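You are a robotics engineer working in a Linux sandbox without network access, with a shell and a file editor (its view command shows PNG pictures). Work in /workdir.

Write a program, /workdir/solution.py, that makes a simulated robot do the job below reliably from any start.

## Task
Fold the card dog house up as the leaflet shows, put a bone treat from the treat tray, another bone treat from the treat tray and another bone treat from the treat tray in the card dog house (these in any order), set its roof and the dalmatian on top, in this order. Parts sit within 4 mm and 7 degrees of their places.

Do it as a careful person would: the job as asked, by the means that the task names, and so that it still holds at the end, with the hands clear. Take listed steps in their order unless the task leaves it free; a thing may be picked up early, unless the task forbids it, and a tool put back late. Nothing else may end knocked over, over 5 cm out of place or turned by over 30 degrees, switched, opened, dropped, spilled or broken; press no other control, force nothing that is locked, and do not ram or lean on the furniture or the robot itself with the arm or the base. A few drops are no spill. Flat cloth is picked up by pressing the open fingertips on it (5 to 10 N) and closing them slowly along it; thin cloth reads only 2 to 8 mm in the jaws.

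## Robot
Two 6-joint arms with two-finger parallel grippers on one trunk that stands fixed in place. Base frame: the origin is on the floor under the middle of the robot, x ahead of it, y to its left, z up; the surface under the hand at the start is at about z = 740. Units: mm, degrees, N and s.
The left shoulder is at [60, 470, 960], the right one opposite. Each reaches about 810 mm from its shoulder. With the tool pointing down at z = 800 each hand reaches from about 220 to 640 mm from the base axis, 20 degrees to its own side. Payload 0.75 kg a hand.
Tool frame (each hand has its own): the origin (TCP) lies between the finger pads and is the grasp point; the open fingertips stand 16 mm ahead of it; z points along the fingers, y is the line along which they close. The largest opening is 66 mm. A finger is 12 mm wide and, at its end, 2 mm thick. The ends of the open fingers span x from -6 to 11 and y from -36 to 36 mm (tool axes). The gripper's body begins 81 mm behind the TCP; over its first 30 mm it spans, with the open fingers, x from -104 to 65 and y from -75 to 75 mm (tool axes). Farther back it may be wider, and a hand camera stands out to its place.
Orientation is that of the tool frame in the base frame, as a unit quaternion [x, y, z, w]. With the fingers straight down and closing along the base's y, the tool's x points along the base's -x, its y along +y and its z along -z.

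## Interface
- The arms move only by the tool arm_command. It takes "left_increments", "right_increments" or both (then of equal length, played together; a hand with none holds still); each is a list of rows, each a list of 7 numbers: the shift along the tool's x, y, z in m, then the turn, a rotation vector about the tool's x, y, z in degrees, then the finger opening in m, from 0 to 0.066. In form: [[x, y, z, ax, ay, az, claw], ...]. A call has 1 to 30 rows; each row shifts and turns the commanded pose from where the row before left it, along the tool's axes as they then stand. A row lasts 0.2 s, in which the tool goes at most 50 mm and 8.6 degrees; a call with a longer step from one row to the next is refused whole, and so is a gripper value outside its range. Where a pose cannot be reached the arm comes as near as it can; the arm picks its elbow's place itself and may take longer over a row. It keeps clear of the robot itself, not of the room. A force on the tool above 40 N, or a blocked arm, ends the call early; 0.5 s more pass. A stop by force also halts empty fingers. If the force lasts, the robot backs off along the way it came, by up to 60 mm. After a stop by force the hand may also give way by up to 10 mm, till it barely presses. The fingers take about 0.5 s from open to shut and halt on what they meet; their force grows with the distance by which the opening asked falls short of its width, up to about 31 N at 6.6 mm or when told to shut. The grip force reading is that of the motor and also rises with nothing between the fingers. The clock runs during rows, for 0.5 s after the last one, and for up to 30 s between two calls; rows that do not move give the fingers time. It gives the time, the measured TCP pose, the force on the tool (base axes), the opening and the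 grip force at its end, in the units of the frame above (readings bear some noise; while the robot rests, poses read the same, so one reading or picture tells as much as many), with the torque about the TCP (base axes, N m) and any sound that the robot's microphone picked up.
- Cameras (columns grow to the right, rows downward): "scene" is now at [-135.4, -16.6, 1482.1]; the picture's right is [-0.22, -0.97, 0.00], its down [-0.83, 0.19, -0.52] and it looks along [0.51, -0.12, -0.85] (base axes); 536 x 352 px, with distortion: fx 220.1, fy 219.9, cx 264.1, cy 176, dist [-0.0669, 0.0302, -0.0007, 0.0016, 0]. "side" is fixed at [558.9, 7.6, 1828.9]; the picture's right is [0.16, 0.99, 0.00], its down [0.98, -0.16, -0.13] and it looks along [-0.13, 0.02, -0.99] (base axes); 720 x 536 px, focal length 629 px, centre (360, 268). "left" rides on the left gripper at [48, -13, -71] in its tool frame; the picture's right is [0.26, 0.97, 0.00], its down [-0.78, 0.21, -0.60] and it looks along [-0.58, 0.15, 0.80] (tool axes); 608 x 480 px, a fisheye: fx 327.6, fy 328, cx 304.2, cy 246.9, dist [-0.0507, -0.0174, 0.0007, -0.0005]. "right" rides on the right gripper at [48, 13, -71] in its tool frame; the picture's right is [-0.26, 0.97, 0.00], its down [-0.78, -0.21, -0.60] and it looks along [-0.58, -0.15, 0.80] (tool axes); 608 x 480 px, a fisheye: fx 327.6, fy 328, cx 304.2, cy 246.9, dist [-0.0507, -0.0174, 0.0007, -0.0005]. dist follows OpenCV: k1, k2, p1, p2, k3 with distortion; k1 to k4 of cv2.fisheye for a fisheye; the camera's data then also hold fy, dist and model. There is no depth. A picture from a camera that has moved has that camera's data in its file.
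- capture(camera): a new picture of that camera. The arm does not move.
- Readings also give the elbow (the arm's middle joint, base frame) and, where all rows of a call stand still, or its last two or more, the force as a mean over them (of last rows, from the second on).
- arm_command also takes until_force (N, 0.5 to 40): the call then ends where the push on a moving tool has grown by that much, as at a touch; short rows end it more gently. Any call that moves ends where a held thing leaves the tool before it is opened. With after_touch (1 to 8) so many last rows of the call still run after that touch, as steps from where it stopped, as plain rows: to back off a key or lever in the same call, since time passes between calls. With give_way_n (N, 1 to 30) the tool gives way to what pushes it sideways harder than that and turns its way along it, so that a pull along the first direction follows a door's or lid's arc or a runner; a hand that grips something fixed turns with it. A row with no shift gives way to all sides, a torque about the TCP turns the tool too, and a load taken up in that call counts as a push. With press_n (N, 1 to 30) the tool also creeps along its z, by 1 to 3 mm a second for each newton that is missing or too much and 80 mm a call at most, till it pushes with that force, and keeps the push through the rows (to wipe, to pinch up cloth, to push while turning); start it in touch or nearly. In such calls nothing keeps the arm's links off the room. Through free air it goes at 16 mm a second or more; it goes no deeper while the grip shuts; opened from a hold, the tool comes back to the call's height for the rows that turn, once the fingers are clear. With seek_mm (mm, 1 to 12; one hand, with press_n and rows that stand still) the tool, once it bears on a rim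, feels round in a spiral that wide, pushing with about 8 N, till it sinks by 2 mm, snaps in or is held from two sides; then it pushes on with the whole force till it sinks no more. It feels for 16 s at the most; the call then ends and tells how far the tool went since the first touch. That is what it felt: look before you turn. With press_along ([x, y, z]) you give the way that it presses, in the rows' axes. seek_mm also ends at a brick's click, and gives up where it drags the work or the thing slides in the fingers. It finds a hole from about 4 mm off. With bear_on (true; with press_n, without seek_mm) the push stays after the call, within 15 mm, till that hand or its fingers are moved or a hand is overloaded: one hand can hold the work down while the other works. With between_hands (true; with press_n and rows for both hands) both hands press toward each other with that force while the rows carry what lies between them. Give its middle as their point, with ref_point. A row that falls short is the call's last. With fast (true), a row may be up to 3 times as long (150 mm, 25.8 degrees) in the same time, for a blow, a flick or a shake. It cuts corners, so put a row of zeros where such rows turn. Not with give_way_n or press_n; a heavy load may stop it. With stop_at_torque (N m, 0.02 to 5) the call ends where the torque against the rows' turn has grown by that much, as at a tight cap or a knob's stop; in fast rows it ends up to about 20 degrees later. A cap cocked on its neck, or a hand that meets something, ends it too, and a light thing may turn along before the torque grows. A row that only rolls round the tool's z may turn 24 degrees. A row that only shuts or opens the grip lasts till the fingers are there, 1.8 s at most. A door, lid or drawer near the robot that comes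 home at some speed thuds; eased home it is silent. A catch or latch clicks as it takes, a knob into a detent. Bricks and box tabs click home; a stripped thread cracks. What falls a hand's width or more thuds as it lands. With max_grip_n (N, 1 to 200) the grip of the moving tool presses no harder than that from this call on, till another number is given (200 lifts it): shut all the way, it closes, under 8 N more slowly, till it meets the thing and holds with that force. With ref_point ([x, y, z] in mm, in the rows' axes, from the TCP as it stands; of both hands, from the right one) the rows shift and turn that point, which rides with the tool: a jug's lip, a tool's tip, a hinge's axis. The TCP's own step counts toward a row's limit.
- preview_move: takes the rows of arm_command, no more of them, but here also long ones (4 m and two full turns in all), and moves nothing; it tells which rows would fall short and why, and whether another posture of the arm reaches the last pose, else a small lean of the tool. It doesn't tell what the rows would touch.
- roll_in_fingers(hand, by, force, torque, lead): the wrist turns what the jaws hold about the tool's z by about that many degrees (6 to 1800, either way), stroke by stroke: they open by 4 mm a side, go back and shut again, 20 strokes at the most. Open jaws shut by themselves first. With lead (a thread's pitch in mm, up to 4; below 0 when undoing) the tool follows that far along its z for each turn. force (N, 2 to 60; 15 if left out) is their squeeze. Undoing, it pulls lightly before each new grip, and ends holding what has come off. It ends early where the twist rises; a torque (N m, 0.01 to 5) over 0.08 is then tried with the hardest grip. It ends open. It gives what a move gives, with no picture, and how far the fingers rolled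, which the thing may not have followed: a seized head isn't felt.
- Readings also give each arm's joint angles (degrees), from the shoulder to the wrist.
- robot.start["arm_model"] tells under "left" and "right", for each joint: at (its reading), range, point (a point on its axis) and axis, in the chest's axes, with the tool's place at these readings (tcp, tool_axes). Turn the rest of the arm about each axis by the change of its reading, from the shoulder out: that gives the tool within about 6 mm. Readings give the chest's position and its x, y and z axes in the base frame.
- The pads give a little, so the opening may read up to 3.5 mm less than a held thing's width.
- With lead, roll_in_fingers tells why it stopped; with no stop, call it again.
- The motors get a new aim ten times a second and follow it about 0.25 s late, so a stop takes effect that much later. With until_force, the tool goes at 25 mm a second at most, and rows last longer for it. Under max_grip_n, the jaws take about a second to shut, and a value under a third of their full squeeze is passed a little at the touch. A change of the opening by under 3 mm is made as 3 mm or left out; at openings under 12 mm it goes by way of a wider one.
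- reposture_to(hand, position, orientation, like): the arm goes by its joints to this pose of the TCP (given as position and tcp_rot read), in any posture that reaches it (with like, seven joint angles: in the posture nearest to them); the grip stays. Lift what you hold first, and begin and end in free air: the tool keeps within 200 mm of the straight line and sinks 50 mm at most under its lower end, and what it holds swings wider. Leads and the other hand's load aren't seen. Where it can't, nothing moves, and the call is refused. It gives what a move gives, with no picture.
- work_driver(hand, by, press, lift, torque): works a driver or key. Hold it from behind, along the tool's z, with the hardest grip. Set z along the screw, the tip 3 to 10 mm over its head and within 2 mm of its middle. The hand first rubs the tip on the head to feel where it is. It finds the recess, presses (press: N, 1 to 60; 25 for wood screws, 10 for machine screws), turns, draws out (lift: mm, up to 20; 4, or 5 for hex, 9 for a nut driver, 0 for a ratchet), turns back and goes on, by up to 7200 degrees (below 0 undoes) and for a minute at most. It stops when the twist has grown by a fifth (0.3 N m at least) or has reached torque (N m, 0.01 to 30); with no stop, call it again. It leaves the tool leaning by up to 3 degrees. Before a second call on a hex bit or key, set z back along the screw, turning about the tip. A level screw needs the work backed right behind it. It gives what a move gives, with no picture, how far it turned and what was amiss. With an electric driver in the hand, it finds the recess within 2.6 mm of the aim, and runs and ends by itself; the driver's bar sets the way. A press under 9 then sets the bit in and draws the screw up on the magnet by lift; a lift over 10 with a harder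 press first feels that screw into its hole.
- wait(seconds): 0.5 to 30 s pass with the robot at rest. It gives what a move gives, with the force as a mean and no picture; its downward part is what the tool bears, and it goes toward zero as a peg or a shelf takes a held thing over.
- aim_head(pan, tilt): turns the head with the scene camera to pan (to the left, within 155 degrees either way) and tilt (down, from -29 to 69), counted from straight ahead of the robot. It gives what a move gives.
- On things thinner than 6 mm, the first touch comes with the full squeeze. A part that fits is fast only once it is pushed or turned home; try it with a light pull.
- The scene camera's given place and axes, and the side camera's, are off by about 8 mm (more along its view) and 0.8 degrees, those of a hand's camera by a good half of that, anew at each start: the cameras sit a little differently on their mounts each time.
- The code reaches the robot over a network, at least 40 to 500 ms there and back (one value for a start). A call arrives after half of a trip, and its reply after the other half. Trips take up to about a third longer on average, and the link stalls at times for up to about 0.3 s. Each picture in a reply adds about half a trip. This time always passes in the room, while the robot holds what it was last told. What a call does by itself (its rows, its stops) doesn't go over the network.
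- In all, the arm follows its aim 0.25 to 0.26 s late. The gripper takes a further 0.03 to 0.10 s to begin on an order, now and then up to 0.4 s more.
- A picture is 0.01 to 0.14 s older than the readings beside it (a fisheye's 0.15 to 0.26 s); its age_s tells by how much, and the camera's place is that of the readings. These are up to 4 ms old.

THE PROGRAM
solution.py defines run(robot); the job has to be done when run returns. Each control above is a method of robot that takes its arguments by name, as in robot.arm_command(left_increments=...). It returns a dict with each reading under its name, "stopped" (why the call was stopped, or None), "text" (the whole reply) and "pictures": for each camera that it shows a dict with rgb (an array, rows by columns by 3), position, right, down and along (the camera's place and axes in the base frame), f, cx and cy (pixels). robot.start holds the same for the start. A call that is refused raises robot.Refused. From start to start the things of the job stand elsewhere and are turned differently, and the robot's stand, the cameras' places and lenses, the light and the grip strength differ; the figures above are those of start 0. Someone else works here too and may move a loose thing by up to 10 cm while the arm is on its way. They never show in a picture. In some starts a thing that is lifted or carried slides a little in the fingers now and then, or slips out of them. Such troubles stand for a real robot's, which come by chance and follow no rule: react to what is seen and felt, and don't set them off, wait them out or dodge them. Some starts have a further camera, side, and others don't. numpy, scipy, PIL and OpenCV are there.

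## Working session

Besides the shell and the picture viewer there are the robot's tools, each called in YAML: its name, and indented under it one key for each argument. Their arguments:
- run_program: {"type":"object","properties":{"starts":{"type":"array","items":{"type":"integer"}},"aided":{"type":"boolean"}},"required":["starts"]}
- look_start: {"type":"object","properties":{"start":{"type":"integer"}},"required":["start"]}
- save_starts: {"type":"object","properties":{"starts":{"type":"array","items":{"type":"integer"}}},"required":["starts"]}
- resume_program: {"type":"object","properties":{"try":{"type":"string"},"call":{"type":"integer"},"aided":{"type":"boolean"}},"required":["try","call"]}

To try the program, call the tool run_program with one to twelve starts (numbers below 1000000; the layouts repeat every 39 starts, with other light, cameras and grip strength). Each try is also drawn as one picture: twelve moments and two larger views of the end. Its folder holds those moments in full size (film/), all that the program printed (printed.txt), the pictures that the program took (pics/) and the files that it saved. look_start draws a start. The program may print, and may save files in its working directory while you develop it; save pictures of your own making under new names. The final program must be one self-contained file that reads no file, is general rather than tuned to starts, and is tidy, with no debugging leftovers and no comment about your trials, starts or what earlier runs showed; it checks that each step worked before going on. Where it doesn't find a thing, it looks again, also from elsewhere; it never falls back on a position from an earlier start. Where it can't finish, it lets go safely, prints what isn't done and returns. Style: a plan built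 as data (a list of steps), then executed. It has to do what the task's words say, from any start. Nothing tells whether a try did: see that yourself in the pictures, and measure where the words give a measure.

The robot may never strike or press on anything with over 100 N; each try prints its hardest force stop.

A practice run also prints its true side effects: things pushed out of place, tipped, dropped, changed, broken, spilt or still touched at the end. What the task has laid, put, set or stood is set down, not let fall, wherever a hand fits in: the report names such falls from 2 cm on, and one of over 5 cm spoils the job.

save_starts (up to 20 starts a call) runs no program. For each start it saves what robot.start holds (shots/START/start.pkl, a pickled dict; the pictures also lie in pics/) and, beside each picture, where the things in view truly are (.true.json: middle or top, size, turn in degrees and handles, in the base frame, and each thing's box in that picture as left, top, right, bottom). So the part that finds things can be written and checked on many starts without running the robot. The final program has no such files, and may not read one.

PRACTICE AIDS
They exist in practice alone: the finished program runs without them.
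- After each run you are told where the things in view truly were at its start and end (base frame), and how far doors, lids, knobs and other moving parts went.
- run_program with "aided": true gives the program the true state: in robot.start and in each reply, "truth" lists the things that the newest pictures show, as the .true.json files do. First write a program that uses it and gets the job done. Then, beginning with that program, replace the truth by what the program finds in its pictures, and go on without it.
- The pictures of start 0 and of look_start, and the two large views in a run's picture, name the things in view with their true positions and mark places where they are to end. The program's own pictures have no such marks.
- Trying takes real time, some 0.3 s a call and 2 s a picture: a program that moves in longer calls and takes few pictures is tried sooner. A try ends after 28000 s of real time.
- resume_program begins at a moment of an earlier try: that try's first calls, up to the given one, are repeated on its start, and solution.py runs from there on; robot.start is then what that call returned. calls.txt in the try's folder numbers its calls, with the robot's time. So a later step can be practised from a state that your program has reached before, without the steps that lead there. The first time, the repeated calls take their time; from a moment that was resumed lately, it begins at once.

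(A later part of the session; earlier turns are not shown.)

```bash
cd /workdir && cat src/g_parts.py src/h_bench.py
```

```text
# ---------------------------------------------------------------- the loose parts

def blobs(camera, material, level, centre, reach, cell):
    """Patches of a material on a level: their poses (x along the patch), lengths and widths, the largest first."""
    axis = np.arange(-reach, reach + 1, cell)
    points = np.stack([*np.meshgrid(centre[0] + axis, centre[1] + axis), np.full((len(axis),) * 2, level)], -1)
    count, labels, stats, _ = cv2.connectedComponentsWithStats((camera.read(material, points) > 0.5).astype(np.uint8))
    found = []
    for label in 1 + np.argsort(-stats[1:count, cv2.CC_STAT_AREA]):
        patch = points[labels == label]
        if len(patch) * cell ** 2 > 300:
            spread, axes = np.linalg.eigh(np.cov(patch[:, :2].T))
            found.append((Frame(patch.mean(0), rz(atan2(axes[1, 1], axes[0, 1]))), *np.sqrt(12 * spread[::-1])))
    return found


class Part:
    """A thing that stands in the room or rides in a hand."""

    def __init__(self, belief):
        self.belief = belief
        self.put(Frame(), np.ones(6))

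    def put(self, pose, sigma):
        self.arm, self.base = None, pose
        self.belief.set(self.name, np.zeros(6), sigma)

    def pinched(self, arm, grip):
        """From now on the part lies flat between the fingers that were sent to this pose in its frame."""
        off = (self.pose @ grip).inv() @ arm.pose
        self.arm, self.base = arm, (grip @ Frame(off.p * (1, 0, 1), ry(rotvec(off.R)[1]))).inv()
        self.belief.set(self.name, np.zeros(6), [2, 0.3, 2, 0.5, 3, 0.5])

    def released(self):
        self.put(self.pose, [2, 2, 2, 2, 2, 2])

    def stray(self, reach, turn):
        """The spread of the pose after a slide in the fingers or a shift on the table."""
        return vec(reach / 2, 0, reach / 2, 0, turn / 2, 0) if self.arm else vec(reach / 2, reach / 2, 3, 3, 3, turn / 2)

    @property
    def blocks(self):
        return [self.name] + (self.arm.blocks if self.arm else [])

    @property
    def in_hand(self):
        return Frame().nudged(self.belief[self.name]) @ self.base

    @property
    def pose(self):
        return self.arm.pose @ self.in_hand if self.arm else self.base.nudged(self.belief[self.name])

    def hand_for(self, pose):
        return pose @ self.in_hand.inv()


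ROOF_SLOPE, ROOF_SPAN, ROOF_END = 33.9, 99.0, 60.7


def roof_edges():
    """Points on the rim of the roof's red faces: place, tangent, outward direction and the face's normal."""
    rows = []
    for s in ENDS:
        down, normal = vec(s * cos(ROOF_SLOPE), 0, -sin(ROOF_SLOPE)), vec(s * sin(ROOF_SLOPE), 0, cos(ROOF_SLOPE))
        along = vec(0, 1, 0)
        rows += [(ROOF_SPAN * down + y * along, along, down, normal) for y in np.linspace(-55, 55, 20)]
        rows += [(u * down + e * ROOF_END * along, down, e * along, normal) for e in ENDS for u in np.linspace(5, 92, 18)]
    return np.array(rows).transpose(1, 0, 2)


class Roof(Part):
    """Its origin is on the middle of the ridge, which runs along y."""

    name, spans = "roof", (16, 10, 6, 4, 3)
    corners = box_corners(80, 60, 0) - np.abs(box_corners(55, 0, 0))[:, ::-1]
    rim, tangent, out, normal = roof_edges()

    def facing(self, pose, eye):
        return np.sum(unit(pose.inv()(eye) - self.rim) * self.normal, 1) > 0.15

    def match(self, camera, span):
        pose = self.pose
        uv, n = camera.across(pose(self.rim), self.tangent @ pose.R.T, self.out @ pose.R.T)
        steps, lines = scan(uv, n, span)
        beyond = lines + 2.5 * n[:, None]
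        lit = np.maximum(sample(camera.layer("mat"), beyond), sample(camera.layer("red"), beyond) > 60)
        offset, strength = summit(-slope(camera.layer("warmth"), lines) * sample(camera.layer("roof"), lines - 3 * n[:, None]) * lit, steps)
        good = (strength > 7) & self.facing(pose, camera.pose.p) & camera.shows(pose(self.rim))
        return lambda: self.pose(self.rim[good]), (uv + n * offset[:, None])[good], n[good]

    def judge(self, camera, margin):
        def score(R, places):
            seen = self.facing(Frame(self.pose.p, R), camera.pose.p)
            inside, outside = ((self.rim + d * self.out)[seen] @ R.T + places for d in (-margin, margin))
            return (camera.read("roof", inside) * (1 - camera.read("roof", outside))).sum(1) / (seen.sum() + 1)
        return score

    def guess(self, camera, reach, turn):
        step = max(reach / 8, 3)
        return search(self.pose, self.judge(camera, step + 2), reach, step, np.arange(-turn, turn + 1, 5))[1]

    def borne_out(self, camera):
        inside, outside = (self.pose((self.rim + d * self.out)[self.facing(self.pose, camera.pose.p)]) for d in (-3, 3))
        red, beyond = camera.read("roof", inside), camera.read("roof", outside)
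        other = np.max([camera.read(name, inside) for name in ("mat", "card", "brown", "pale")], 0)
        return np.sum(red * (1 - beyond)) / (np.sum(np.maximum(red, other)) + 10)


def upright(points):
    return np.array([(x, 0, z) for x, z in points], float)


class Dog(Part):
    """A flat card in its x-z plane, with the head toward x; its origin is in its middle."""

    name, spans = "dog", (4, 3, 2)
    corners = box_corners(30, 0, 40)
    spots = upright([(-18.4, 9), (-12.4, 10.4), (-4.6, 9.2), (2.4, 11.4), (-24.4, 4.4), (-11.2, 4.4), (1.8, 4.4), (8.4, 6.8),
                     (-18, 1), (-4.8, 2.2), (8.6, 0.2), (14.2, 1.8), (-23.8, -2.8), (-9.6, -3), (-2.2, -3.4), (-16, -6.2),
                     (4.2, -5.6), (12.2, 39), (12.8, 26.4)])
    colours = {"pale": upright([*itertools.product(range(-22, 15, 7), (-12, -7, 0, 7)), *itertools.product((7, 18), (24, 31, 36))]),
               "mat": upright((x, -34) for x in range(-26, 27, 4)),
               "roof": upright([(9, 15), (12, 14), (14, 13), (14, 11), (17, 14), (19, 15)])}
    ground = np.array([(x, y, -50) for x in range(-36, 37, 12) for y in (-16, 16)], float)

    def face(self, camera, points):
        """The points on the face that the camera sees."""
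        return points + vec(0, np.sign(self.pose.inv()(camera.pose.p)[1]) * CARD / 2, 0)

    def match(self, camera, span):
        spots = self.face(camera, self.spots)
        steps = np.arange(-min(span, 4), min(span, 4) + 0.1, 0.25)
        pixels = camera.project(self.pose(spots))[:, None] + np.stack(np.meshgrid(steps, steps), -1).reshape(-1, 2)
        darkness = sample(camera.layer("spots"), pixels)
        seen = pixels[np.arange(len(spots)), darkness.argmax(1)]
        good = (darkness.max(1) > 0.12) & (np.abs(seen - pixels.mean(1)).max(1) < steps[-1])
        return lambda: self.pose(np.repeat(spots[good], 2, 0)), np.repeat(seen[good], 2, 0), np.tile(np.eye(2), (good.sum(), 1))

    def by_colour(self, camera, R, places):
        return sum(camera.read(name, points @ R.T + places).mean(1) for name, points in self.colours.items())

    def on_board(self, camera, centre):
        """Its likeliest pose among all that stand upright on a board with this middle."""
        def judge(R, places):
            busy = camera.read("contrast", self.colours["pale"] @ R.T + places).mean(1)
            wood = camera.read("wood", self.ground @ R.T + places).mean(1)
            return (self.by_colour(camera, R, places) + busy) * np.minimum(wood / 0.6, 1)
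        return search(Frame(centre), judge, 130, 4, np.arange(-180, 180, 8))[1]

    def guess(self, camera, reach, turn):
        def judge(R, places):
            spots = np.clip(camera.read("spots", self.spots @ R.T + places), -0.2, 0.3).mean(1)
            return spots + self.by_colour(camera, R, places) / 12
        edgewise = self.pose.p[2] > TABLE + 120 or self.arm
        plane = self.pose.R[:, [2, 0, 1]] if edgewise else np.eye(3)
        return search(self.pose, judge, reach, 1, np.arange(-turn, turn + 1, 3), plane=plane)[1]

    def borne_out(self, camera):
        return np.mean(camera.read("spots", self.pose(self.face(camera, self.spots))) > 0.12)


# ---------------------------------------------------------------- the workbench

TRAVEL = TABLE + 145
TOUCH = 5.0
DOWN = aim(-UP, [-1, 0, 0])
OTHER = {"left": "right", "right": "left"}
Load = collections.namedtuple("Load", "name origin depth least")    # where it was taken, how low it hangs, its least width


class Bench(Body):
    """The robot with what it knows of the things on the table."""

    def __init__(self, robot):
        super().__init__(robot)
        self.belief.set("head", np.zeros(6), [7, 7, 10, 0.7, 0.7, 0.7])
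        self.house, self.roof, self.dog = House(self.belief), Roof(self.belief), Dog(self.belief)
        self.plan, self.clear_height, self.loads, self.free_place, self.attempt = None, TRAVEL, {}, None, 0

    def play(self, tracks, **options):
        try:
            super().play(tracks, **options)
        finally:
            lost = [self.loads.pop(hand).name for hand in list(self.loads) if self.arms[hand].width < self.loads[hand].least]
        if lost:
            raise Stopped(f"the {lost[0]} is not between the fingers")

    def view(self, name):
        return View(self.picture(name), self.arms.get(name))

    def over(self, hand, pose):
        """The pose above a given one at which the hand travels, drawn in if that is out of reach."""
        height = self.clear_height + (self.loads[hand].depth if hand in self.loads else 0)
        pose = pose.shifted(max(height - lowest(hand, pose), 0) * UP)
        inward = unit((shoulder(hand) - pose.p) * (1, 1, 0))
        return pose.shifted(1.1 * np.clip(self.arms[hand].joints_for(pose)[1] - REACH, 0, 60) * inward)

    def rise(self, *hands):
        arms = [arm for arm in map(self.arms.get, hands) if self.over(arm.hand, arm.target).p[2] > arm.target.p[2] + 5]
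        if any(arm.push.any() for arm in arms):
            self.move(speed=5, **{arm.hand: Goal(arm.target.shifted(6 * UP)) for arm in arms})
        if arms:
            self.move(**{arm.hand: self.over(arm.hand, arm.target) for arm in arms})

    def travel(self, **goals):
        self.rise(*goals)
        self.swing(**{hand: Goal(self.over(hand, goal.pose), goal.opening) for hand, goal in goals.items()})

    def park(self, *hands):
        goals = {hand: Goal(Frame([250, 400 * SIDE[hand], 1010], DOWN)) for hand in hands}
        goals = {hand: goal for hand, goal in goals.items() if np.linalg.norm(goal.pose.p - self.arms[hand].target.p) > 25}
        if goals:
            self.travel(**goals)

    def bear(self, hand, goal):
        """Sets a hand down at a goal, learns from the touch how high it truly is, and presses as the goal says."""
        arm, level = self.arms[hand], goal.pose(TIP)[2]
        for _ in range(4):
            self.move(speed=3, rest=1, **{hand: Goal(goal.pose, goal.opening, -TOUCH * UP)})
            above = arm.pose(TIP)[2] - level
            if above > 9:
                raise Stopped(f"something lies under the {hand} hand")
            self.belief.loosen(arm.blocks[1], [0, 0, 2, 0, 0, 0])
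            self.belief.refine(self.belief.copy(), arm.blocks, lambda: (arm.pose(TIP)[2:] - level) / 0.4, soft=50)
            arm.wanted = arm.joints_for(goal.pose)[0]
            if above > -1:
                break
        self.move(rest=1, **{hand: goal})

    def pinch(self, hand):
        """Shuts the fingers on a gable."""
        self.move(rest=2, **{hand: Goal(self.arms[hand].target, 0)})
        if not 0.2 < self.arms[hand].width < 8:
            raise Stopped("the gable is not between the fingers")

    def grasp(self, hand, load, part=None, grip=None):
        """Goes down on a thing, shuts the fingers on it and lifts it."""
        above = load.origin @ Frame([0, 0, -12])
        self.move(free=True, **{hand: above})
        self.settle(hand, above, 1.2)
        self.move(speed=6, **{hand: load.origin})
        if self.arms[hand].pose.p[2] > load.origin.p[2] + 7:
            raise Stopped(f"the fingers don't get round the {load.name}")
        self.move(rest=3, **{hand: Goal(load.origin, 0)})
        self.loads[hand] = load
        if part:
            part.pinched(self.arms[hand], grip)
        self.move(speed=8, **{hand: load.origin.shifted(24 * UP)})

    def put_back(self, hand):
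        origin = self.loads[hand].origin
        self.travel(**{hand: Goal(origin)})
        self.move(free=True, **{hand: origin.shifted(24 * UP)})
        self.settle(hand, origin.shifted(20 * UP))
        self.move(speed=4, **{hand: origin})
        self.let_go(hand)

    def let_go(self, hand, opening=36):
        arm = self.arms[hand]
        if arm.push.any():
            self.move(rest=1, **{hand: Goal(arm.target)})
        self.move(rest=2, **{hand: Goal(arm.target, opening)})
        self.loads.pop(hand, None)
        self.rise(hand)

    def reachable(self, hand, poses):
        """The first of these poses that lies well inside the arm's range, or else the one that comes nearest."""
        return max(poses, key=lambda pose: min(self.arms[hand].margin(pose), 12))

    def relocate(self, view, reach, step, turns, lifts=(0,)):
        """Looks for the house around its last place; returns how well the picture bears out what was found."""
        _, guess = self.house.find(view.posed(self.belief), reach, step, turns, lifts)
        self.belief.loosen("house", [reach / 2, reach / 2, np.ptp(turns) / 4])
        fit(self.belief, view, self.house, (10, 6, 4, 3) if view.arm else (4, 3), guess)
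        return self.house.borne_out(view.posed(self.belief))

    def overview(self):
        self.park(*SIDE)
        return self.view("scene").posed(self.belief)

    def search_house(self, view, shapes):
        """Looks for the house ever more widely, folded in any of these ways; says whether it was found."""
        before, best = self.belief.copy(), (0.6, None)
        for reach, turn in ((40, 18), (130, 48), (300, 90)):
            for angles in shapes if before.sigma("house")[0] < 2 * reach and best[0] < 0.85 else ():
                self.house.set_folds(angles, 8)
                quality = self.relocate(view, reach, 10, np.arange(-turn, turn + 1, 6))
                if quality > best[0]:
                    best = (quality + 0.01, self.belief.copy())
                self.belief.adopt(before)
        if best[1]:
            self.belief.adopt(best[1])
        return bool(best[1])

    def survey(self, shapes=({},)):
        """Finds the house and maps the table with the head's camera."""
        self.park(*SIDE)
        for _ in range(2):
            view = self.view("scene")
            if self.search_house(view, shapes):
                self.plan = Plan(view.posed(self.belief), self.house)
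                return view.posed(self.belief)
            self.take(self.robot.aim_head(pan=np.clip(self.house.place[1] / 12, -20, 20), tilt=58))
            self.belief.set("head", np.zeros(6), [7, 7, 10, 0.7, 0.7, 0.7])
        raise Stopped("the card house is not to be seen")

    def look(self, hand, unrest=1.0):
        """Refines the house's pose and the arm's error with a picture from the hand; returns the view."""
        view, place = self.view(hand), self.house.place
        self.belief.loosen("house", unrest * vec(2, 2, 1.2))
        self.belief.loosen("folds", unrest * 0.7 * (np.abs(self.belief["folds"]) > 5) * (not self.house.finished))
        before, doubt = self.belief.copy(), self.belief.sigma("house")[0] + self.belief.sigma(view.blocks[0])[0] * 10
        fit(self.belief, view, self.house)
        quality, direct = self.house.borne_out(view.posed(self.belief)), self.belief.copy()
        if quality < 0.75:
            self.belief.adopt(before)
            other = self.relocate(view, 42, 6, np.arange(-12, 13, 4), (-12, 0, 12))
            if other < quality + 0.1:
                self.belief.adopt(direct)
            quality = max(quality, other)
        if quality < 0.45 or np.linalg.norm((self.house.place - place)[:2]) > 20 + 2 * doubt:
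            self.belief.adopt(before)
            raise Stopped("the house is not where it was")
        return view

    def spot(self, view, part, reach=0, turn=0):
        """Refines a part's pose with a picture, searching around it if need be; says whether it was seen."""
        before, best = self.belief.copy(), (0.6, None)
        for wide in (False, True) if reach else (False,):
            guess = part.guess(view.posed(self.belief), reach, turn) if wide else None
            if wide:
                self.belief.loosen(part.name, part.stray(reach, turn))
            fit(self.belief, view, part, part.spans, guess)
            quality = part.borne_out(view.posed(self.belief))
            if quality > best[0]:
                best = (quality + 0.05, self.belief.copy())
            self.belief.adopt(before)
            if quality > 0.8:
                break
        if best[1]:
            self.belief.adopt(best[1])
        return bool(best[1])

    def approach(self, hand, frame, hover, near=None, tolerance=0.8):
        """Takes a hand down to goals in a frame that follows the house, looking on the way."""
        self.travel(**{hand: hover.within(frame())})
        self.look(hand)
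        self.move(free=True, **{hand: hover.within(frame())})
        if near:
            self.look(hand)
            if np.linalg.norm(near.pose.p - hover.pose.p) > 15:
                self.move(free=True, **{hand: near.within(frame())})
            self.settle(hand, near.within(frame()).pose, tolerance)
```

```bash
cd /workdir && cat src/i_shift.py src/z_plan.py dev/harness.py
```

```text
# ---------------------------------------------------------------- moving the house about

MAT_FRICTION = 0.3
STAND_EDGE, EASY_REACH = 205.0, 408.0
SPOTS = np.stack(np.meshgrid(np.arange(304, 481, 8.0), np.arange(-120, 201, 8.0)), -1).reshape(-1, 2)


def room_to_turn(bench, spots):
    """How far the house keeps from other things while it turns on these spots."""
    return bench.plan.room(spots) - np.linalg.norm(bench.house.footprint, axis=1).max()


def best_place(bench, yaw, poses, fingers=(), setback=0):
    """The place (x, y, yaw) with room for the house and for fingers beside it, where hands reach poses around it."""
    spots = np.vstack([bench.house.place[:2], SPOTS])
    taken = np.vstack([bench.house.footprint @ rz(yaw).T, *fingers])[:, :2]
    setback = max(setback, 0.62 * np.linalg.norm(taken, axis=1).max())
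    merits = (np.minimum(bench.plan.room(spots[:, None] + taken).min(1), 20) + np.clip(room_to_turn(bench, spots), -20, 14) / 2
              + np.minimum(spots[:, 0] - bench.plan.edge - setback, 0)
              - np.maximum(spots[:, 0] - EASY_REACH, 0) / 6
              - np.linalg.norm(spots - (390, 15), axis=1) / 25 - np.linalg.norm(spots - spots[0], axis=1) / 15)
    best = (-np.inf, None)
    for k in np.argsort(-merits):
        if merits[k] < best[0]:
            break
        margin = min(bench.arms[hand].margin(on_table(*spots[k], 0) @ pose) for hand, pose in poses)
        best = max(best, (merits[k] + 6 * min(margin - 4, 0), k))
    return np.r_[spots[best[1]], yaw]


def ways_to(bench, goal):
    """The ways to a place (x, y, yaw): over to where there is room to turn, round either way, and on."""
    start, spots = bench.house.place, np.vstack([goal[:2], SPOTS[SPOTS[:, 0] > bench.plan.edge + 85]])
    turn = wrap(goal[2] - start[2])
    merits = np.minimum(room_to_turn(bench, spots), 12) - np.linalg.norm(spots - goal[:2], axis=1) / 8
    pivot = spots[np.argmax(merits - np.maximum(spots[:, 0] - EASY_REACH, 0) / 2)]
    if abs(turn) < 15:
        pivot = (start + goal)[:2] / 2
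    for turn in [turn] if abs(turn) < 150 else [turn, turn - 360 * np.sign(turn)]:
        stops = np.array([start, [*pivot, start[2]], [*pivot, start[2] + turn], [*goal[:2], start[2] + turn]])
        counts = np.ceil(np.linalg.norm(np.diff(stops, axis=0) / (15, 15, 9), axis=1)).astype(int)
        yield np.vstack([start] + [np.linspace(a, b, count + 1)[1:] for a, b, count in zip(stops, stops[1:], counts)])


def best_way(ways, holds, merit):
    """The hold that gets farthest along one of the ways; merit(hold, place) is below zero where it can't be kept."""
    best = (0, None, None)
    for way in ways:
        for hold in holds:
            merits = list(itertools.takewhile(lambda m: m >= 0, (merit(hold, place) for place in way)))
            score = len(merits) / len(way) + 0.1 * min(merits) if len(merits) > 1 else 0
            if score > best[0]:
                best = (score, hold, way[:len(merits)])
    if best[1] is None:
        raise Stopped("the house is out of reach")
    return best[1:]


def steer(bench, goal, press=6):
    """Slides and turns the flat blank with the shut fingers of both hands pressed on it."""
    house = bench.house

    def fingertips(hold, place):
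        azimuth, radius, leans = hold
        spoke = rz(azimuth + place[2] - house.place[2]) @ vec(radius, 0, 0)
        return {hand: touch(on_table(*place).p + SIDE[hand] * spoke + UP, rx(-SIDE[hand] * lean) @ DOWN, 0)
                for hand, lean in zip(SIDE, leans)}

    def merit(hold, place):
        poses = {hand: g.pose for hand, g in fingertips(hold, place).items()}
        margin = min(bench.arms[hand].margin(pose) for hand, pose in poses.items())
        if margin < 3 or min(pose.p[0] for pose in poses.values()) < max(STAND_EDGE + 30, bench.plan.edge + 5):
            return -1
        balls = [hand_balls(hand, pose, 0) for hand, pose in poses.items()]
        apart = gap_between(*balls)
        clear = min(map(bench.plan.gap, balls))
        return -1 if apart < 22 else min(margin / 20, 1) / 4 + np.clip(clear / 50 + 0.5, 0, 1) - sum(hold[2]) / 1000 + 0.1

    holds = itertools.product(range(30, 151, 10), (98, 84), ((6, 4), (6, 20), (20, 4), (20, 20), (6, 32)))
    hold, way = best_way(ways_to(bench, goal), list(holds), merit)
    bench.travel(**fingertips(hold, house.place))
    for hand in SIDE:
        bench.look(hand)
    way += np.linspace(house.place - way[0], np.zeros(3), len(way))
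    stages = [fingertips(hold, place) for place in way]
    bench.move(free=True, **{hand: g.shifted(8 * UP) for hand, g in stages[0].items()})
    bench.move(speed=4, rest=1, **{hand: Goal(g.pose, 0, -press * UP) for hand, g in stages[0].items()})
    track = {hand: [Goal(b[hand].pose, 0, press * (MAT_FRICTION * unit(b[hand].pose.p - a[hand].pose.p) - UP))
                    for a, b in zip(stages, stages[1:])] for hand in SIDE}
    try:
        bench.move(speed=8, rest=2, **track)
        short = {hand: (goals[-1].pose(TIP) - bench.arms[hand].pose(TIP)) * (1, 1, 0) for hand, goals in track.items()}
        if 5 < max(map(np.linalg.norm, short.values())) < 30:
            bench.move(speed=4, rest=2, **{hand: track[hand][-1].shifted(short[hand]) for hand in SIDE})
    finally:
        left, right = (arm.pose(TIP) for arm in bench.arms.values())
        yaw = way[0][2] + atan2(*(left - right)[1::-1]) - hold[0]
        house.put(on_table(*(left + right)[:2] / 2, yaw), [10, 10, 8])
    bench.move(rest=1, **{hand: Goal(Frame(arm.pose.p, arm.target.R).shifted(4 * UP)) for hand, arm in bench.arms.items()})


def carry(bench, goal):
    """Slides and turns the house, holding it by the peak of a standing gable."""
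    house = bench.house

    def grip(hold):
        _, end, flip, lean = hold
        axes = aim([sin(lean), -end * cos(lean), 0], [flip, 0, 0])
        return house.pose.inv() @ house.panel("gable", end) @ Frame(vec(0, end * (GABLE_APEX - 14), 0), axes)

    def merit(hold, place):
        margin = bench.arms[hold[0]].margin(on_table(*place) @ grips[hold])
        return -1 if margin < 4 else min(margin / 20, 1) / 2 + 0.5 - abs(hold[3]) / 50

    standing = [end for end in ENDS if house.fold("gable", end) > 60]
    free = [hand for hand in SIDE if hand not in bench.loads]
    grips = {hold: grip(hold) for hold in itertools.product(free, standing, ENDS, (0, -20, 20))}
    hold, way = best_way(ways_to(bench, goal), list(grips), merit)
    hand, arm = hold[0], bench.arms[hold[0]]
    bench.park(OTHER[hand])
    bench.travel(**{hand: Goal(house.pose @ grips[hold], 40)})
    bench.look(hand)
    way += np.linspace(house.place - way[0], np.zeros(3), len(way))
    held = grip(hold)
    bench.move(free=True, **{hand: house.pose @ held})
    bench.pinch(hand)
    poses = [(on_table(*place) @ held).shifted(3 * UP) for place in way]
    try:
        bench.move(speed=15, rest=1, **{hand: poses + [poses[-1].shifted(-3 * UP)]})
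    finally:
        house.put(arm.pose @ held.inv(), [6, 6, 4])
    bench.let_go(hand, 40)


def bring(bench, choose, tolerance=(14, 14, 5)):
    """Takes the house to the place (x, y, yaw) that choose() names after each survey."""
    for _ in range(7):
        bench.survey()
        goal = choose()
        miss = goal - bench.house.place
        if np.all(np.abs([*miss[:2], wrap(miss[2])]) < tolerance):
            return
        (carry if max(bench.house.fold("gable", end) for end in ENDS) > 60 else steer)(bench, goal)
    raise Stopped("the house can't be brought into place")


# ---------------------------------------------------------------- the plan

def get_ready(bench):
    """Finds where the hands' cameras sit, and the blank."""
    bench.swing(**{hand: Goal(arm.target, 66) for hand, arm in bench.arms.items()})
    for hand, arm in bench.arms.items():
        arm.mount, _ = find_mount(bench.picture(hand), hand, arm.width)
    bench.take(bench.robot.aim_head(pan=0, tilt=54))
    bench.survey()
    yaw = wrap(bench.house.place[2] - FLAP_YAW["gable"], 180) + FLAP_YAW["gable"]
    bench.house.put(on_table(*bench.house.place[:2], yaw), [12, 12, 2])


Step = collections.namedtuple("Step", "title action details recover", defaults=((), None))
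STEPS = [
    Step("find the flat house", get_ready),
    Step("raise the first gable", raise_gable, (1,), lambda bench: mind_gable(bench, 1)),
    Step("raise the second gable", raise_gable, (-1,), lambda bench: mind_gable(bench, -1)),
    Step("fold the ears of one side in", fold_ears, (1,)),
    Step("fold the ears of the other side in", fold_ears, (-1,)),
    Step("raise one wall and lock it over its ears", fold_wall, (-1,), lambda bench: mind_wall(bench, -1)),
    Step("raise the other wall and lock it over its ears", fold_wall, (1,), lambda bench: mind_wall(bench, 1)),
    Step("set the house between the hands and find its door", find_door),
    Step("put the first treat in", put_treat, (1,), set_house),
    Step("put the second treat in", put_treat, (2,), set_house),
    Step("put the third treat in", put_treat, (3,), set_house),
    Step("set the roof on", put_roof, (), mind_house),
    Step("set the dalmatian on top", put_dog, (), follow_roof),
]
ATTEMPTS = 5


def draw_back(bench, keep_loads=True):
    """Takes both hands clear of the work."""
    for hand, arm in bench.arms.items():
        try:
            if hand not in bench.loads:
                bench.let_go(hand, max(arm.width + 14, 24))
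            elif keep_loads:
                bench.rise(hand)
            else:
                bench.put_back(hand)
        except (Stopped, bench.robot.Refused) as stop:
            print(f"Drawing the {hand} hand back: {stop}")


def carry_out(bench, step):
    for bench.attempt in range(ATTEMPTS):
        try:
            if bench.attempt and step.recover:
                step.recover(bench)
            step.action(bench, *step.details)
            return True
        except (Stopped, bench.robot.Refused) as stop:
            print(f"Trying to {step.title}: {stop}")
            draw_back(bench)
    return False


def run(robot):
    bench = Bench(robot)
    for number, step in enumerate(STEPS):
        if not carry_out(bench, step):
            draw_back(bench, keep_loads=False)
            print("Not done: " + "; ".join(step.title for step in STEPS[number:]))
            return
    bench.park(*SIDE)
    print("All steps are done.")


# ================= development harness (not part of the final program)
import pickle,base64,zlib,time,traceback,io
np.set_printoptions(precision=1, suppress=True, linewidth=220)
NAMES={('gable',-1):'front gable',('gable',1):'back gable',('ear',-1,-1):'left front ear',('ear',-1,1):'left back ear',('ear',1,-1):'right front ear',('ear',1,1):'right back ear',
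 ('outer',-1):'left outer wall',('top',-1):'left wall top',('inner',-1):'left inner wall',('outer',1):'right outer wall',('top',1):'right wall top',('inner',1):'right inner wall'}
_frc=open('forces.txt','w'); _out=open('trace.txt','w'); _print=print; _log=open('log.pkl','wb')
def trace(*a): _print(*a,file=_out); _out.flush()
def print(*a): _print(*a); trace('>>',*a)
class Spy:
    def __init__(s,r,n=0): s.r=r; s.start=r.start; s.n=n; s.truth={}; s.see(r.start); s.Refused=r.Refused
    def see(s,out):
        s.now=out.get('truth') or []
        for t in s.now: s.truth[t['name']]=t
    def __getattr__(s,k):
        f=getattr(s.r,k)
        def g(**kw):
            out=f(**kw); s.n+=1; s.clock=out.get('clock')
            if k=='capture': s.pic=out['pictures'][kw['camera']]; s.see(out)
            if k!='capture' and BENCH[0]:
                fn=[f.name for f in traceback.extract_stack() if f.name not in('g','play','move','swing','<lambda>')][-2:]
                _print('#%d'%s.n,'/'.join(fn),*['%s F%s |%.0f| p%s q%s w%.1f'%(h[0],np.round(out[h+'_ft_force']),np.linalg.norm(out[h+'_ft_force']),np.round(out[h+'_position']),np.round(np.delete(out[h+'_joint angles'],2)),out[h+'_gripper_width']) for h in SIDE],file=_frc); _frc.flush()
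            if out.get('heard'): trace('   #%d heard'%s.n,out['heard'])
            if out.get('stopped'): trace('   #%d stopped'%s.n,out['stopped'])
            return out
        return g
def plain(o):
    if isinstance(o,np.ndarray) or o is None or isinstance(o,(int,float,str,np.generic)): return o
    if isinstance(o,Load): return {'__load':[plain(x) for x in o]}
    if isinstance(o,(list,tuple)): return type(o)(plain(x) for x in o)
    if isinstance(o,dict): return {k:plain(v) for k,v in o.items()}
    if isinstance(o,Arm): return {'__arm':o.hand}
    if isinstance(o,Belief): return {'__belief':1}
    return {'__cls':type(o).__name__,'d':plain(o.__dict__)}
def unplain(o,b):
    if isinstance(o,(list,tuple)): return type(o)(unplain(x,b) for x in o)
    if not isinstance(o,dict): return o
    if '__load' in o: return Load(*unplain(o['__load'],b))
    if '__arm' in o: return b.arms[o['__arm']]
    if '__belief' in o: return b.belief
    if '__cls' in o:
        c=globals()[o['__cls']]; x=c.__new__(c); x.__dict__.update(unplain(o['d'],b)); return x
    return {k:unplain(v,b) for k,v in o.items()}
def dump(b):
    return dict(n=b.robot.n,belief=(b.belief.x.copy(),b.belief.P.copy(),dict(b.belief.index)),arms={h:plain(a.__dict__) for h,a in b.arms.items()},
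      rest=plain({k:v for k,v in b.__dict__.items() if k not in('robot','reply','belief','arms','plan')}))
def restore(b,st):
    b.belief.x,b.belief.P,index=st['belief']; extra={k:v for k,v in b.belief.index.items() if k not in index}; b.belief.index=index
    for k,v in extra.items(): b.belief.set(k,np.zeros(len(v)),np.ones(len(v)))
    for h,d in st['arms'].items(): b.arms[h].__dict__.update(unplain(d,b))
    b.__dict__.update(unplain(st['rest'],b))
def mark(b,name):
    open('%s.state'%name,'w').write(base64.b64encode(zlib.compress(pickle.dumps(dump(b)))).decode()); trace('MARK',name,b.robot.n)
def true_house(b):
    T={t['name']:t for t in b.robot.now}; t=T.get('card dog house') or b.robot.truth.get('card dog house')
    if not t: return ''
    f=-1 if abs(wrap(t['yaw']-b.house.place[2]))>90 else 1
    e=b.house.place-[*t['centre'][:2],t['yaw']]; e[2]=wrap(e[2],180); out=[]
    for hn in HINGES:
        u=T.get('card dog house '+NAMES[(hn[0],*[f*x for x in hn[1:]])])
        if u and max(abs(u['now']),abs(b.house.fold(*hn)))>1.5 and not(abs(u['now']-90)<2.5 and abs(b.house.fold(*hn)-90)<2.5) and not (u['now']<-8 and abs(u['now']-b.house.fold(*hn))<6):
            out.append(hn[0][0]+''.join('+' if x>0 else '-' for x in hn[1:])+' %.0f/%.0f'%(b.house.fold(*hn),u['now']))
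    return 'err %s %s'%(e,' '.join(out))+(' TILT %d'%t['tilt'] if t['tilt']>1 else '')
def tell(b,h,tag='',F=None):
    F=F or b.house.pose; a=b.arms[h]
    trace('   #%d'%b.robot.n,tag,h[0],'tip',F.inv()(a.pose(TIP)),'err',(a.pose(TIP)-a.target(TIP))@F.R,'F',(a.force@F.R).round(),'w',a.width)
BENCH=[None]
def after(owner,name,report):
    f=getattr(owner,name) if isinstance(owner,type) else owner[name]
    def g(*a,**k):
        r=f(*a,**k); report(BENCH[0],r,*a,**k); return r
    setattr(owner,name,g) if isinstance(owner,type) else owner.__setitem__(name,g)
def _pic(b,r,s,name):
    pic=dict(b.robot.pic); pic['rgb']=cv2.imencode('.png',np.asarray(pic['rgb']))[1]
    st=dump(b); st.update(cam=name,pic=pic,truth=b.robot.now,tag=[f.name for f in traceback.extract_stack() if f.name not in('g','_pic','view','picture')][-3:])
    pickle.dump(st,_log); _log.flush()
after(Body,'picture',_pic)
after(Bench,'survey',lambda b,r,*a:trace(' #%d survey'%b.robot.n,b.house.place,'q%.2f'%b.house.borne_out(r),'room %.0f edge %.0f'%(b.plan.room(b.house.place[None])[0],b.plan.edge),true_house(b)))
after(Bench,'look',lambda b,r,s,h,*a:trace('  #%d look'%b.robot.n,h[0],'q%.2f'%b.house.borne_out(r.posed(b.belief)),true_house(b)) if VERBOSE or b.house.borne_out(r.posed(b.belief))<.75 else 0)
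after(House,'measure',lambda b,r,s,c,hinges,ch:trace('  #%d measure'%b.robot.n,hinges[0],'%.1f'%r,np.array([s.fold(*h) for h in hinges]),true_house(b)))
after(globals(),'best_way',lambda b,r,*a:trace('  way',r[0],r[1][0],r[1][-1]))
def true_part(b,part):
    t={t['name']:t for t in b.robot.now}.get({'roof':'red dog house roof','dog':'stamped dalmatian'}[part.name]); P=part.pose
    rel=(on_table(*b.house.place)).inv()@P; out='rel %s %s'%(rel.p,rotvec(rel.R)); h=b.robot.truth.get('card dog house')
    if t and h:
        c=vec(*t['centre'])+(21*UP if part.name=='roof' else 0); out+=' true %s yaw %d tilt %d'%(on_table(*h['centre'][:2],h['yaw']).inv()(c),wrap(t['yaw']-h['yaw']),t['tilt'])
    return out
after(Bench,'spot',lambda b,r,s,v,part,*a:trace('  #%d spot'%b.robot.n,v.arm.hand[0],part.name,r,'q%.2f'%part.borne_out(v.posed(b.belief)),true_part(b,part)))
after(globals(),'look_inside',lambda b,r,*a:trace('  #%d inside %.2f'%(b.robot.n,r[0]),r[1].pose(TIP),[site(b).inv()(t['centre']).round().tolist() for t in b.robot.now if t['name']=='bone treat']))
def _bear(s,hand,goal,f=Bench.bear):
    a=s.arms[hand]; z=lambda q=a.q.copy():a.true_pose(q)(TIP); z0=z(); f(s,hand,goal)
    trace('  #%d bear'%s.robot.n,hand[0],'corr',z()-z0,'F',a.force.round(),'push',a.push[2].round(1))
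Bench.bear=_bear
after(Bench,'pinch',lambda b,r,s,h:trace('  #%d pinch'%b.robot.n,h[0],b.arms[h].width))
after(Bench,'grasp',lambda b,r,s,h,*a:trace('  #%d took'%b.robot.n,h,b.arms[h].width))
after(globals(),'lower_dog',lambda b,r,s,a:trace('  #%d lowered'%b.robot.n,a,r,(dog_seat(b).inv()@b.dog.pose).p,'lag',b.arms['right'].pose.p-b.arms['right'].target.p))
VERBOSE=0; LAST=99; FIRST=0
_carry_out=carry_out
def carry_out(b,step):
    title=step.title; k=[s[0] for s in STEPS].index(title)
    if k<FIRST or k>LAST: return True
    mark(b,'s%d'%k); t=time.time(); r=_carry_out(b,step)
    trace('STEP',k,title,r,'calls',b.robot.n,'clock',b.robot.clock,'real %.0f'%(time.time()-t)); return r
_init=Bench.__init__
def _init2(b,robot):
    st=pickle.loads(zlib.decompress(base64.b64decode(STATE))) if STATE else None
    _init(b,Spy(robot,st['n'] if st else 0)); BENCH[0]=b
    if st: restore(b,st)
Bench.__init__=_init2
_run=run
def run(robot):
    try: _run(robot)
    except Exception: print(traceback.format_exc()[-900:])
    mark(BENCH[0],'end')
```

```bash
cd /workdir && cat src/j_fold.py
```

```text
# ---------------------------------------------------------------- folding
# The left hand folds while the right one holds the card. Goals are given in a flap's frame:
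# the house's frame turned so that its y points out along that flap, toward the left hand.

FLAP_TURN = {("gable", 1): 0, ("gable", -1): 180, ("outer", 1): -90, ("outer", -1): 90}
FLAP_YAW = {"gable": 10, "outer": 0}
FLAP_REACH = {"gable": GABLE_APEX, "outer": WALL_END}
FLAP_SETBACK = {"gable": 128, "outer": 100}
GABLE_NIP, WALL_NIPS = 6.0, (4.0, 5.0, 3.0, 6.5)
GABLE_UPRIGHT, EAR_SQUARE, WALL_CURLED = 83.0, 72.0, 78.0
WALL_CHAIN = ("outer", "top", "inner")


def leaning(lean, yaw=0):
    return rz(yaw) @ rx(-lean) @ DOWN


HOLD_POINT = vec(-112, -18, 2.5)
FLAT_HOLDS = [touch(HOLD_POINT, rx(aside) @ ry(-back) @ rz(yaw) @ DOWN, 10)
              for yaw, back, aside in ((-30, 20, 0), (-30, 10, 0), (-60, 10, 10), (-90, 0, 10))]


def gable_hold(x):
    return Goal(Frame([x, -38, 68], aim([0, sin(30), -cos(30)], [0, 1, 0])), 36)


def gable_stroke(angle, radius=None, out=0, up=0, nip=0, down=0):
    """The outer fingertip on the gable's sloping edge, and later behind its face, with the gable at this angle."""
    def at(angles, values):
        return np.interp(angle, angles, values)
    radius, yaw = radius or at([40, 75], [96.4, 84]), at([0, 40, 90], [-34, -28, 0])
    point = vec(at([60, 100], [10, 0]), GABLE_HINGE + radius * cos(angle) + at([40, 90], [0, 1]) * sin(angle),
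                radius * sin(angle) + at([30, 90], [-1, 1]) * abs(cos(angle)))
    push = nip * unit(HOLD_POINT - point) - down * UP
    return touch(point + out * rz(yaw)[:, 1] + up * UP, leaning(at([0, 30, 70], [5, 18, 36]), yaw), at([100, 135], [50, 24]), 1, push)


def ear_stroke(end, angle):
    """The shut fingers behind the ear of the gable at this end of the flap's x, with the ear at this angle."""
    point = vec(end * GABLE_HINGE, EAR_HINGE - 7, 22) + rz(end * angle) @ vec(12 * end, 36, 0)
    return touch(point, aim([0, -sin(25), -cos(25)], [0, -1, 0]), 0)


def wall_stroke(y, z, lean, opening=60, finger=1, nip=0, down=0):
    return touch([0, y, z], leaning(lean), opening, finger, [0, -nip, -down])


def along(angle):
    return vec(cos(angle), sin(angle))


def inner_face(outer, bend, depth):
    """A point (y, z) just off the inner wall's back, this far from its hinge."""
    return (vec(WALL_HINGE, 0) + (TOP_HINGE - WALL_HINGE) * along(outer) + (INNER_HINGE - TOP_HINGE) * along(outer + bend / 2)
            + depth * along(outer + bend) + 2 * along(outer + bend - 90))


WALL_BACK = inner_face(90, 70, 18)


def wall_foot(outer, bend):
    """Where a push raises the whole wall: behind the inner panel's foot or, once that is curled, behind the outer one."""
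    if bend < WALL_CURLED:
        return inner_face(outer, bend, min(36 * cos(bend), 22))
    return np.maximum(vec(WALL_HINGE, 0) + 44 * along(outer) + 2 * along(outer - 90), 2)


def wall_pinch(z, opening, lean=0):
    """The fingers astride the wall, the outer one on its face."""
    return Goal(wall_stroke(WALL_HINGE + 1.5, z, lean, max(opening, 7)).pose, opening)


FOLDING_POSES = [(hand, Frame(R=rz(FLAP_YAW[kind])) @ goal.pose) for kind, hand, goals in (
    ("gable", "right", [FLAT_HOLDS[1]]),
    ("gable", "left", [gable_stroke(angle) for angle in (0, 90, 158)]),
    ("outer", "right", [gable_hold(GABLE_HINGE)]),
    ("outer", "left", [wall_pinch(5, 36), wall_stroke(WALL_END, 0, 5), wall_stroke(150, 45, 40)]),
    ("outer", "left", [ear_stroke(end, angle) for end in ENDS for angle in (-30, 150)])) for goal in goals]


def present(bench, flap):
    """Turns a flap toward the left hand; returns the function that gives the flap's frame."""
    kind, yaw = flap[0], FLAP_YAW[flap[0]] - FLAP_TURN[flap]
    fingers = [rz(FLAP_YAW[kind]) @ vec(x, FLAP_REACH[kind] + 14, 0) for x in (-8, 8)]
    bring(bench, lambda: best_place(bench, yaw, FOLDING_POSES, fingers, FLAP_SETBACK[kind]))
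    return lambda: bench.house.pose @ Frame(R=rz(FLAP_TURN[flap]))


def stroke(bench, frame, goals, **pace):
    """Moves the left hand while the right one leans against its push."""
    holder, goals = bench.arms["right"], [goal.within(frame) for goal in goals]
    holding = [Goal(holder.target, None, holder.push[2] * UP - 0.5 * goal.push * (1, 1, 0)) for goal in goals]
    bench.move(left=goals, right=holding, **pace)


def inspect(bench, frame, goal, hinges, choices):
    """Measures some folds with a picture from the left hand."""
    house, belief = bench.house, bench.belief
    bench.travel(left=goal.within(frame()))
    view, before = bench.view("left"), belief.copy()
    for shifted in (False, True):
        if shifted:
            bench.relocate(view, 42, 6, np.arange(-16, 17, 4))
        house.measure(view.posed(belief), hinges, choices)
        house.set_folds({hinge: house.fold(*hinge) for hinge in hinges}, 10)
        belief.loosen("house", [5, 5, 3])
        fit(belief, view, house)
        house.measure(view.posed(belief), hinges, choices)
        if house.borne_out(view.posed(belief)) > 0.78:
            return [house.fold(*hinge) for hinge in hinges]
        belief.adopt(before)
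    raise Stopped("the fold can't be made out")


def hold_flat(bench, frame):
    margins = [min(bench.arms["right"].margin(frame() @ hold.pose), 8) for hold in FLAT_HOLDS]
    overhang = bench.plan.edge + 12 - frame()(HOLD_POINT)[0]
    hold = FLAT_HOLDS[np.argmax(margins)].shifted(vec(np.clip(overhang, 0, 10), 0, 0))
    bench.approach("right", frame, hold.shifted(18 * UP), hold.shifted(7 * UP), 1.5)
    bench.bear("right", Goal(hold.pose, None, -13 * UP).within(frame()))


def came_up(camera, frame, radius):
    """Whether the mat shows where a flap lay, this far out."""
    patch = frame([(x, radius + y, 0) for x in range(-30, 31, 6) for y in range(-15, 16, 6)])
    return camera.read("mat", patch).sum() > camera.read("card", patch).sum()


def lift_gable(bench, frame, hinge):
    """Lifts a flat gable by its edge until the fingertip is behind it."""
    for _ in range(6):
        bench.approach("left", frame, gable_stroke(0, out=7, up=18), gable_stroke(0, out=4, up=7))
        bench.bear("left", gable_stroke(0, out=3, down=2).within(frame()))
        way = [gable_stroke(a, nip=GABLE_NIP * np.interp(a, [25, 55], [1, 0])) for a in (0.6, 1.2, 1.8, 2.4, 3, *range(6, 61, 6))]
        stroke(bench, frame(), [gable_stroke(0, nip=GABLE_NIP, down=2)] * 3 + way, speed=3.5)
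        camera = bench.view("left").posed(bench.belief)
        if came_up(camera, frame(), 119):
            return
        bench.house.measure(camera, [hinge], np.arange(0, 32, 2))
    raise Stopped("the gable doesn't come up")


def inspect_gable(bench, frame, end):
    angle, = inspect(bench, frame, touch([30, 85, 190], leaning(8), 66), [("gable", end)], np.arange(0, 125, 1.5))
    bench.house.set_folds({("ear", sx, end): -13 * min(angle / 90, 1) ** 3 for sx in ENDS}, 6)
    return angle


def mind_gable(bench, end):
    """Finds how far a gable stands after a stroke that was cut short."""
    bench.survey([{("gable", end): angle} for angle in range(0, 121, 20)])
    inspect_gable(bench, present(bench, ("gable", end)), end)


def raise_gable(bench, end):
    """Bends a gable over so far that it springs back to upright."""
    house, hinge, bend = bench.house, ("gable", end), 153
    if house.fold(*hinge) > GABLE_UPRIGHT:
        return
    frame = present(bench, hinge)
    hold_flat(bench, frame)
    for _ in range(5):
        first = house.fold(*hinge) - 14
        if first < 10:
            lift_gable(bench, frame, hinge)
            first = 60
        else:
            bench.approach("left", frame, gable_stroke(first, 130))
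            bench.move(speed=15, left=gable_stroke(first, 88).within(frame()))
        over = [gable_stroke(a, np.interp(a, [40, 75], [88, 84])).within(frame()) for a in np.linspace(first, bend, 14)]
        bench.move(speed=7, left=over[1:])
        bench.wait(14)
        back = [gable_stroke(a) for a in np.linspace(bend, 74, 8)] + [gable_stroke(74, 125)]
        bench.move(speed=9, left=[goal.within(frame()) for goal in back])
        angle = inspect_gable(bench, frame, end)
        if angle > GABLE_UPRIGHT:
            return bench.rise("right")
        if angle > 65:
            bend = min(bend + (90 - angle) * 1.3, 166)
    raise Stopped("the gable doesn't stay up")


def hold_gable(bench, frame, end):
    goal = gable_hold(end * GABLE_HINGE)
    bench.approach("right", frame, goal.shifted(35 * UP), goal, 1.2)
    bench.pinch("right")
    bench.move(rest=1, right=Goal(bench.arms["right"].target, 0, -10 * UP))


def fold_ear(bench, frame, side, end):
    """Bends one ear in so far that it springs back to square, while the right hand holds its gable."""
    hinge, bend = ("ear", side, -side * end), 145
    for _ in range(4):
        if bench.house.fold(*hinge) > EAR_SQUARE:
            return
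        hold_gable(bench, frame, end)
        first = bench.house.fold(*hinge) - 20
        bench.approach("left", frame, ear_stroke(end, first))
        bench.move(speed=5, left=[ear_stroke(end, a).within(frame()) for a in np.linspace(first, bend, 18)])
        bench.wait(10)
        bench.move(speed=7, left=[ear_stroke(end, a).within(frame()) for a in np.linspace(bend, 62, 9)])
        bench.rise("left")
        bench.let_go("right")
        overview = touch([0, 95, 150], aim([0, -sin(10), -cos(10)], [0, -1, 0]), 66)
        angle, = inspect(bench, frame, overview, [hinge], np.arange(-20, 140, 2))
        if angle > 55:
            bend = min(bend + 85 - angle, 162)
    if bench.house.fold(*hinge) <= EAR_SQUARE:
        raise Stopped("an ear doesn't stay in")


def fold_ears(bench, side):
    frame = present(bench, ("outer", side))
    for end in (1, -1):
        fold_ear(bench, frame, side, end)


def lift_wall(bench, frame):
    """Lifts a flat wall by the edge of its inner panel until the outer fingertip is under it."""
    length, nip = WALL_END - INNER_HINGE, WALL_NIPS[bench.attempt % len(WALL_NIPS)]
    bench.approach("left", frame, wall_stroke(WALL_END - 10, 17, 5), wall_stroke(WALL_END + 3.5, 6, 5))
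    bench.bear("left", wall_stroke(WALL_END + 2.5, -1, 5, down=1).within(frame()))
    way = [wall_stroke(WALL_END, -1, 5, nip=nip, down=1)] * 2
    way += [wall_stroke(WALL_END - 0.5, z, 5, nip=nip) for z in (0, 1, 2)]
    way += [wall_stroke(INNER_HINGE + (length - 0.8) * cos(a), length * sin(a), np.interp(a, [0, 40], [5, 25]),
                        nip=np.interp(a, [15, 40], [nip, 0.6])) for a in (*np.arange(3.5, 16, 1.5), *np.linspace(19, 40, 6))]
    way += [wall_stroke(*inner_face(0, bend, depth), lean) for bend, depth, lean in ((44, 45, 32), (48, 36, 38))]
    stroke(bench, frame(), way, speed=5)


def reach_behind_wall(bench, frame, outer, bend):
    """Takes the outer fingertip down beside a wall that stands partly bent."""
    edge, top = inner_face(outer, bend, WALL_END - INNER_HINGE), inner_face(outer, bend, 0)
    y, z, lean = max(edge[0], top[0]) + 14, max(edge[1], top[1]), np.interp(outer + bend, [15, 40], [25, 40])
    bench.approach("left", frame, wall_stroke(y, z + 8, lean))
    bench.move(speed=8, left=wall_stroke(y, np.clip(z - 14, 2, wall_foot(outer, bend)[1]), lean).within(frame()))


def raise_wall(bench, frame, outer, bend):
    """Pushes the wall up from behind, and checks that it has left the table."""
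    way = [wall_stroke(*wall_foot(a, bend), 40) for a in np.linspace(outer, max(outer, 74), 7)]
    bench.move(speed=4.5, left=[goal.within(frame) for goal in way])
    if not came_up(bench.view("left").posed(bench.belief), frame, 112):
        raise Stopped("the wall doesn't come up")


def squeeze(bench, goals, **pace):
    """Moves the left hand on through goals even where the card gives way between its fingers."""
    for goal in goals:
        try:
            bench.move(left=goal, **pace)
        except Stopped as stop:
            if "left the tool" not in str(stop):
                raise
            bench.move(left=goal[-1], **pace)


def roll_wall(bench, frame):
    """Rolls the inner panel over the ears, changes fingers on its back, and pushes it down inside."""
    way = [wall_stroke(*inner_face(*state), 40) for state in ((82, 48, 24), (88, 54, 23), (90, 62, 21))]
    way += [wall_stroke(*WALL_BACK, 40, opening) for opening in np.linspace(60, 14, 10)]
    way += [wall_stroke(*WALL_BACK, lean, 14) for lean in np.linspace(36, 0, 10)]
    way += [wall_stroke(WALL_BACK[0] - 14, WALL_BACK[1], 0, opening, -1) for opening in np.linspace(14, 54, 11)]
    way += [wall_stroke(WALL_BACK[0] - 12, 39, 0, opening, -1) for opening in np.linspace(54, 37, 6)]
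    bench.move(speed=4.5, left=[goal.within(frame) for goal in way])


def tuck_wall(bench, frame):
    """Holds up a wall whose inner panel hangs over the ears already, and pushes that down inside."""
    way = [wall_stroke(WALL_HINGE + 3, 44, 40, opening) for opening in np.linspace(60, 37, 6)]
    way += [wall_stroke(WALL_HINGE + 3, 40, lean, 37) for lean in np.linspace(36, 0, 10)]
    bench.move(speed=4.5, left=[goal.within(frame) for goal in way])


def shut_wall(bench, frame):
    """Pinches the wall shut at its foot and rocks the hand, which draws the tabs down; says whether it did shut."""
    arm = bench.arms["left"]
    bench.move(speed=4.5, rest=1, left=[wall_pinch(20, 36).within(frame), wall_pinch(4, 36, 4).within(frame)])
    closing = [[wall_pinch(4, opening, 4).within(frame) for opening in part] for part in (range(32, 7, -4), (0,))]
    squeeze(bench, closing, speed=3, rest=3)
    shut = arm.width < 12
    if shut:
        rocking = [wall_pinch(4, 0, lean).within(frame) for lean in (2, 0, -2, -4, -5)]
        squeeze(bench, [rocking[:1] + [goal for goal in rocking[1:] if arm.margin(goal.pose) > -2]], rest=2)
    bench.let_go("left", max(arm.width + 18, 24))
    return shut


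def seat_wall(bench, frame):
    """Presses on the wall's top, over its two tabs."""
    press = touch([0, 66.5, 53], aim(-UP, [0, -1, 0]), 50)
    bench.approach("left", frame, press.shifted(19 * UP), press.shifted(7 * UP))
    bench.move(speed=2, rest=4, left=[Goal(press.pose, None, -force * UP).within(frame()) for force in (3, 9)])
    bench.rise("left")


def mind_wall(bench, side):
    """Finds how a wall stands after a stroke that was cut short."""
    def shapes(outer_step, top_step, inners):
        return [shape for shape in itertools.product(range(0, 91, outer_step), range(0, 91, top_step), inners)
                if shape[2] < shape[1] + 10]
    hinges = [(part, side) for part in WALL_CHAIN]
    bench.survey([dict(zip(hinges, shape)) for shape in shapes(30, 30, (3, 60))])
    overview = touch([30, 95, 190], leaning(8), 66)
    inspect(bench, present(bench, ("outer", side)), overview, hinges, shapes(5, 6, (3, 30, 60, 90)))


def fold_wall(bench, side):
    """Raises a wall, rolls it over the ears and presses its two tabs home."""
    house, frame = bench.house, present(bench, ("outer", side))
    hold_gable(bench, frame, -1)
    outer, top, inner = (max(house.fold(part, side), 0) for part in WALL_CHAIN)
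    bend, stays_shut = top + inner, min(outer, top, inner) > 83
    if outer < 70:
        bench.clicks = 0
    if outer + bend < 15:
        lift_wall(bench, frame)
    else:
        reach_behind_wall(bench, frame, outer, bend)
    raise_wall(bench, frame(), outer, max(bend, 48))
    (roll_wall if bend < WALL_CURLED else tuck_wall)(bench, frame())
    shut = shut_wall(bench, frame())
    house.set_folds({(part, side): 90 for part in WALL_CHAIN}, 1.5)
    house.set_folds({("ear", side, end): 90 for end in ENDS}, 0.5)
    if not shut:
        raise Stopped("the wall doesn't shut")
    if bench.clicks < 2:
        seat_wall(bench, frame)
    bench.let_go("right")
    if bench.clicks < 2 and not stays_shut:
        raise Stopped("the wall's tabs didn't click")
```

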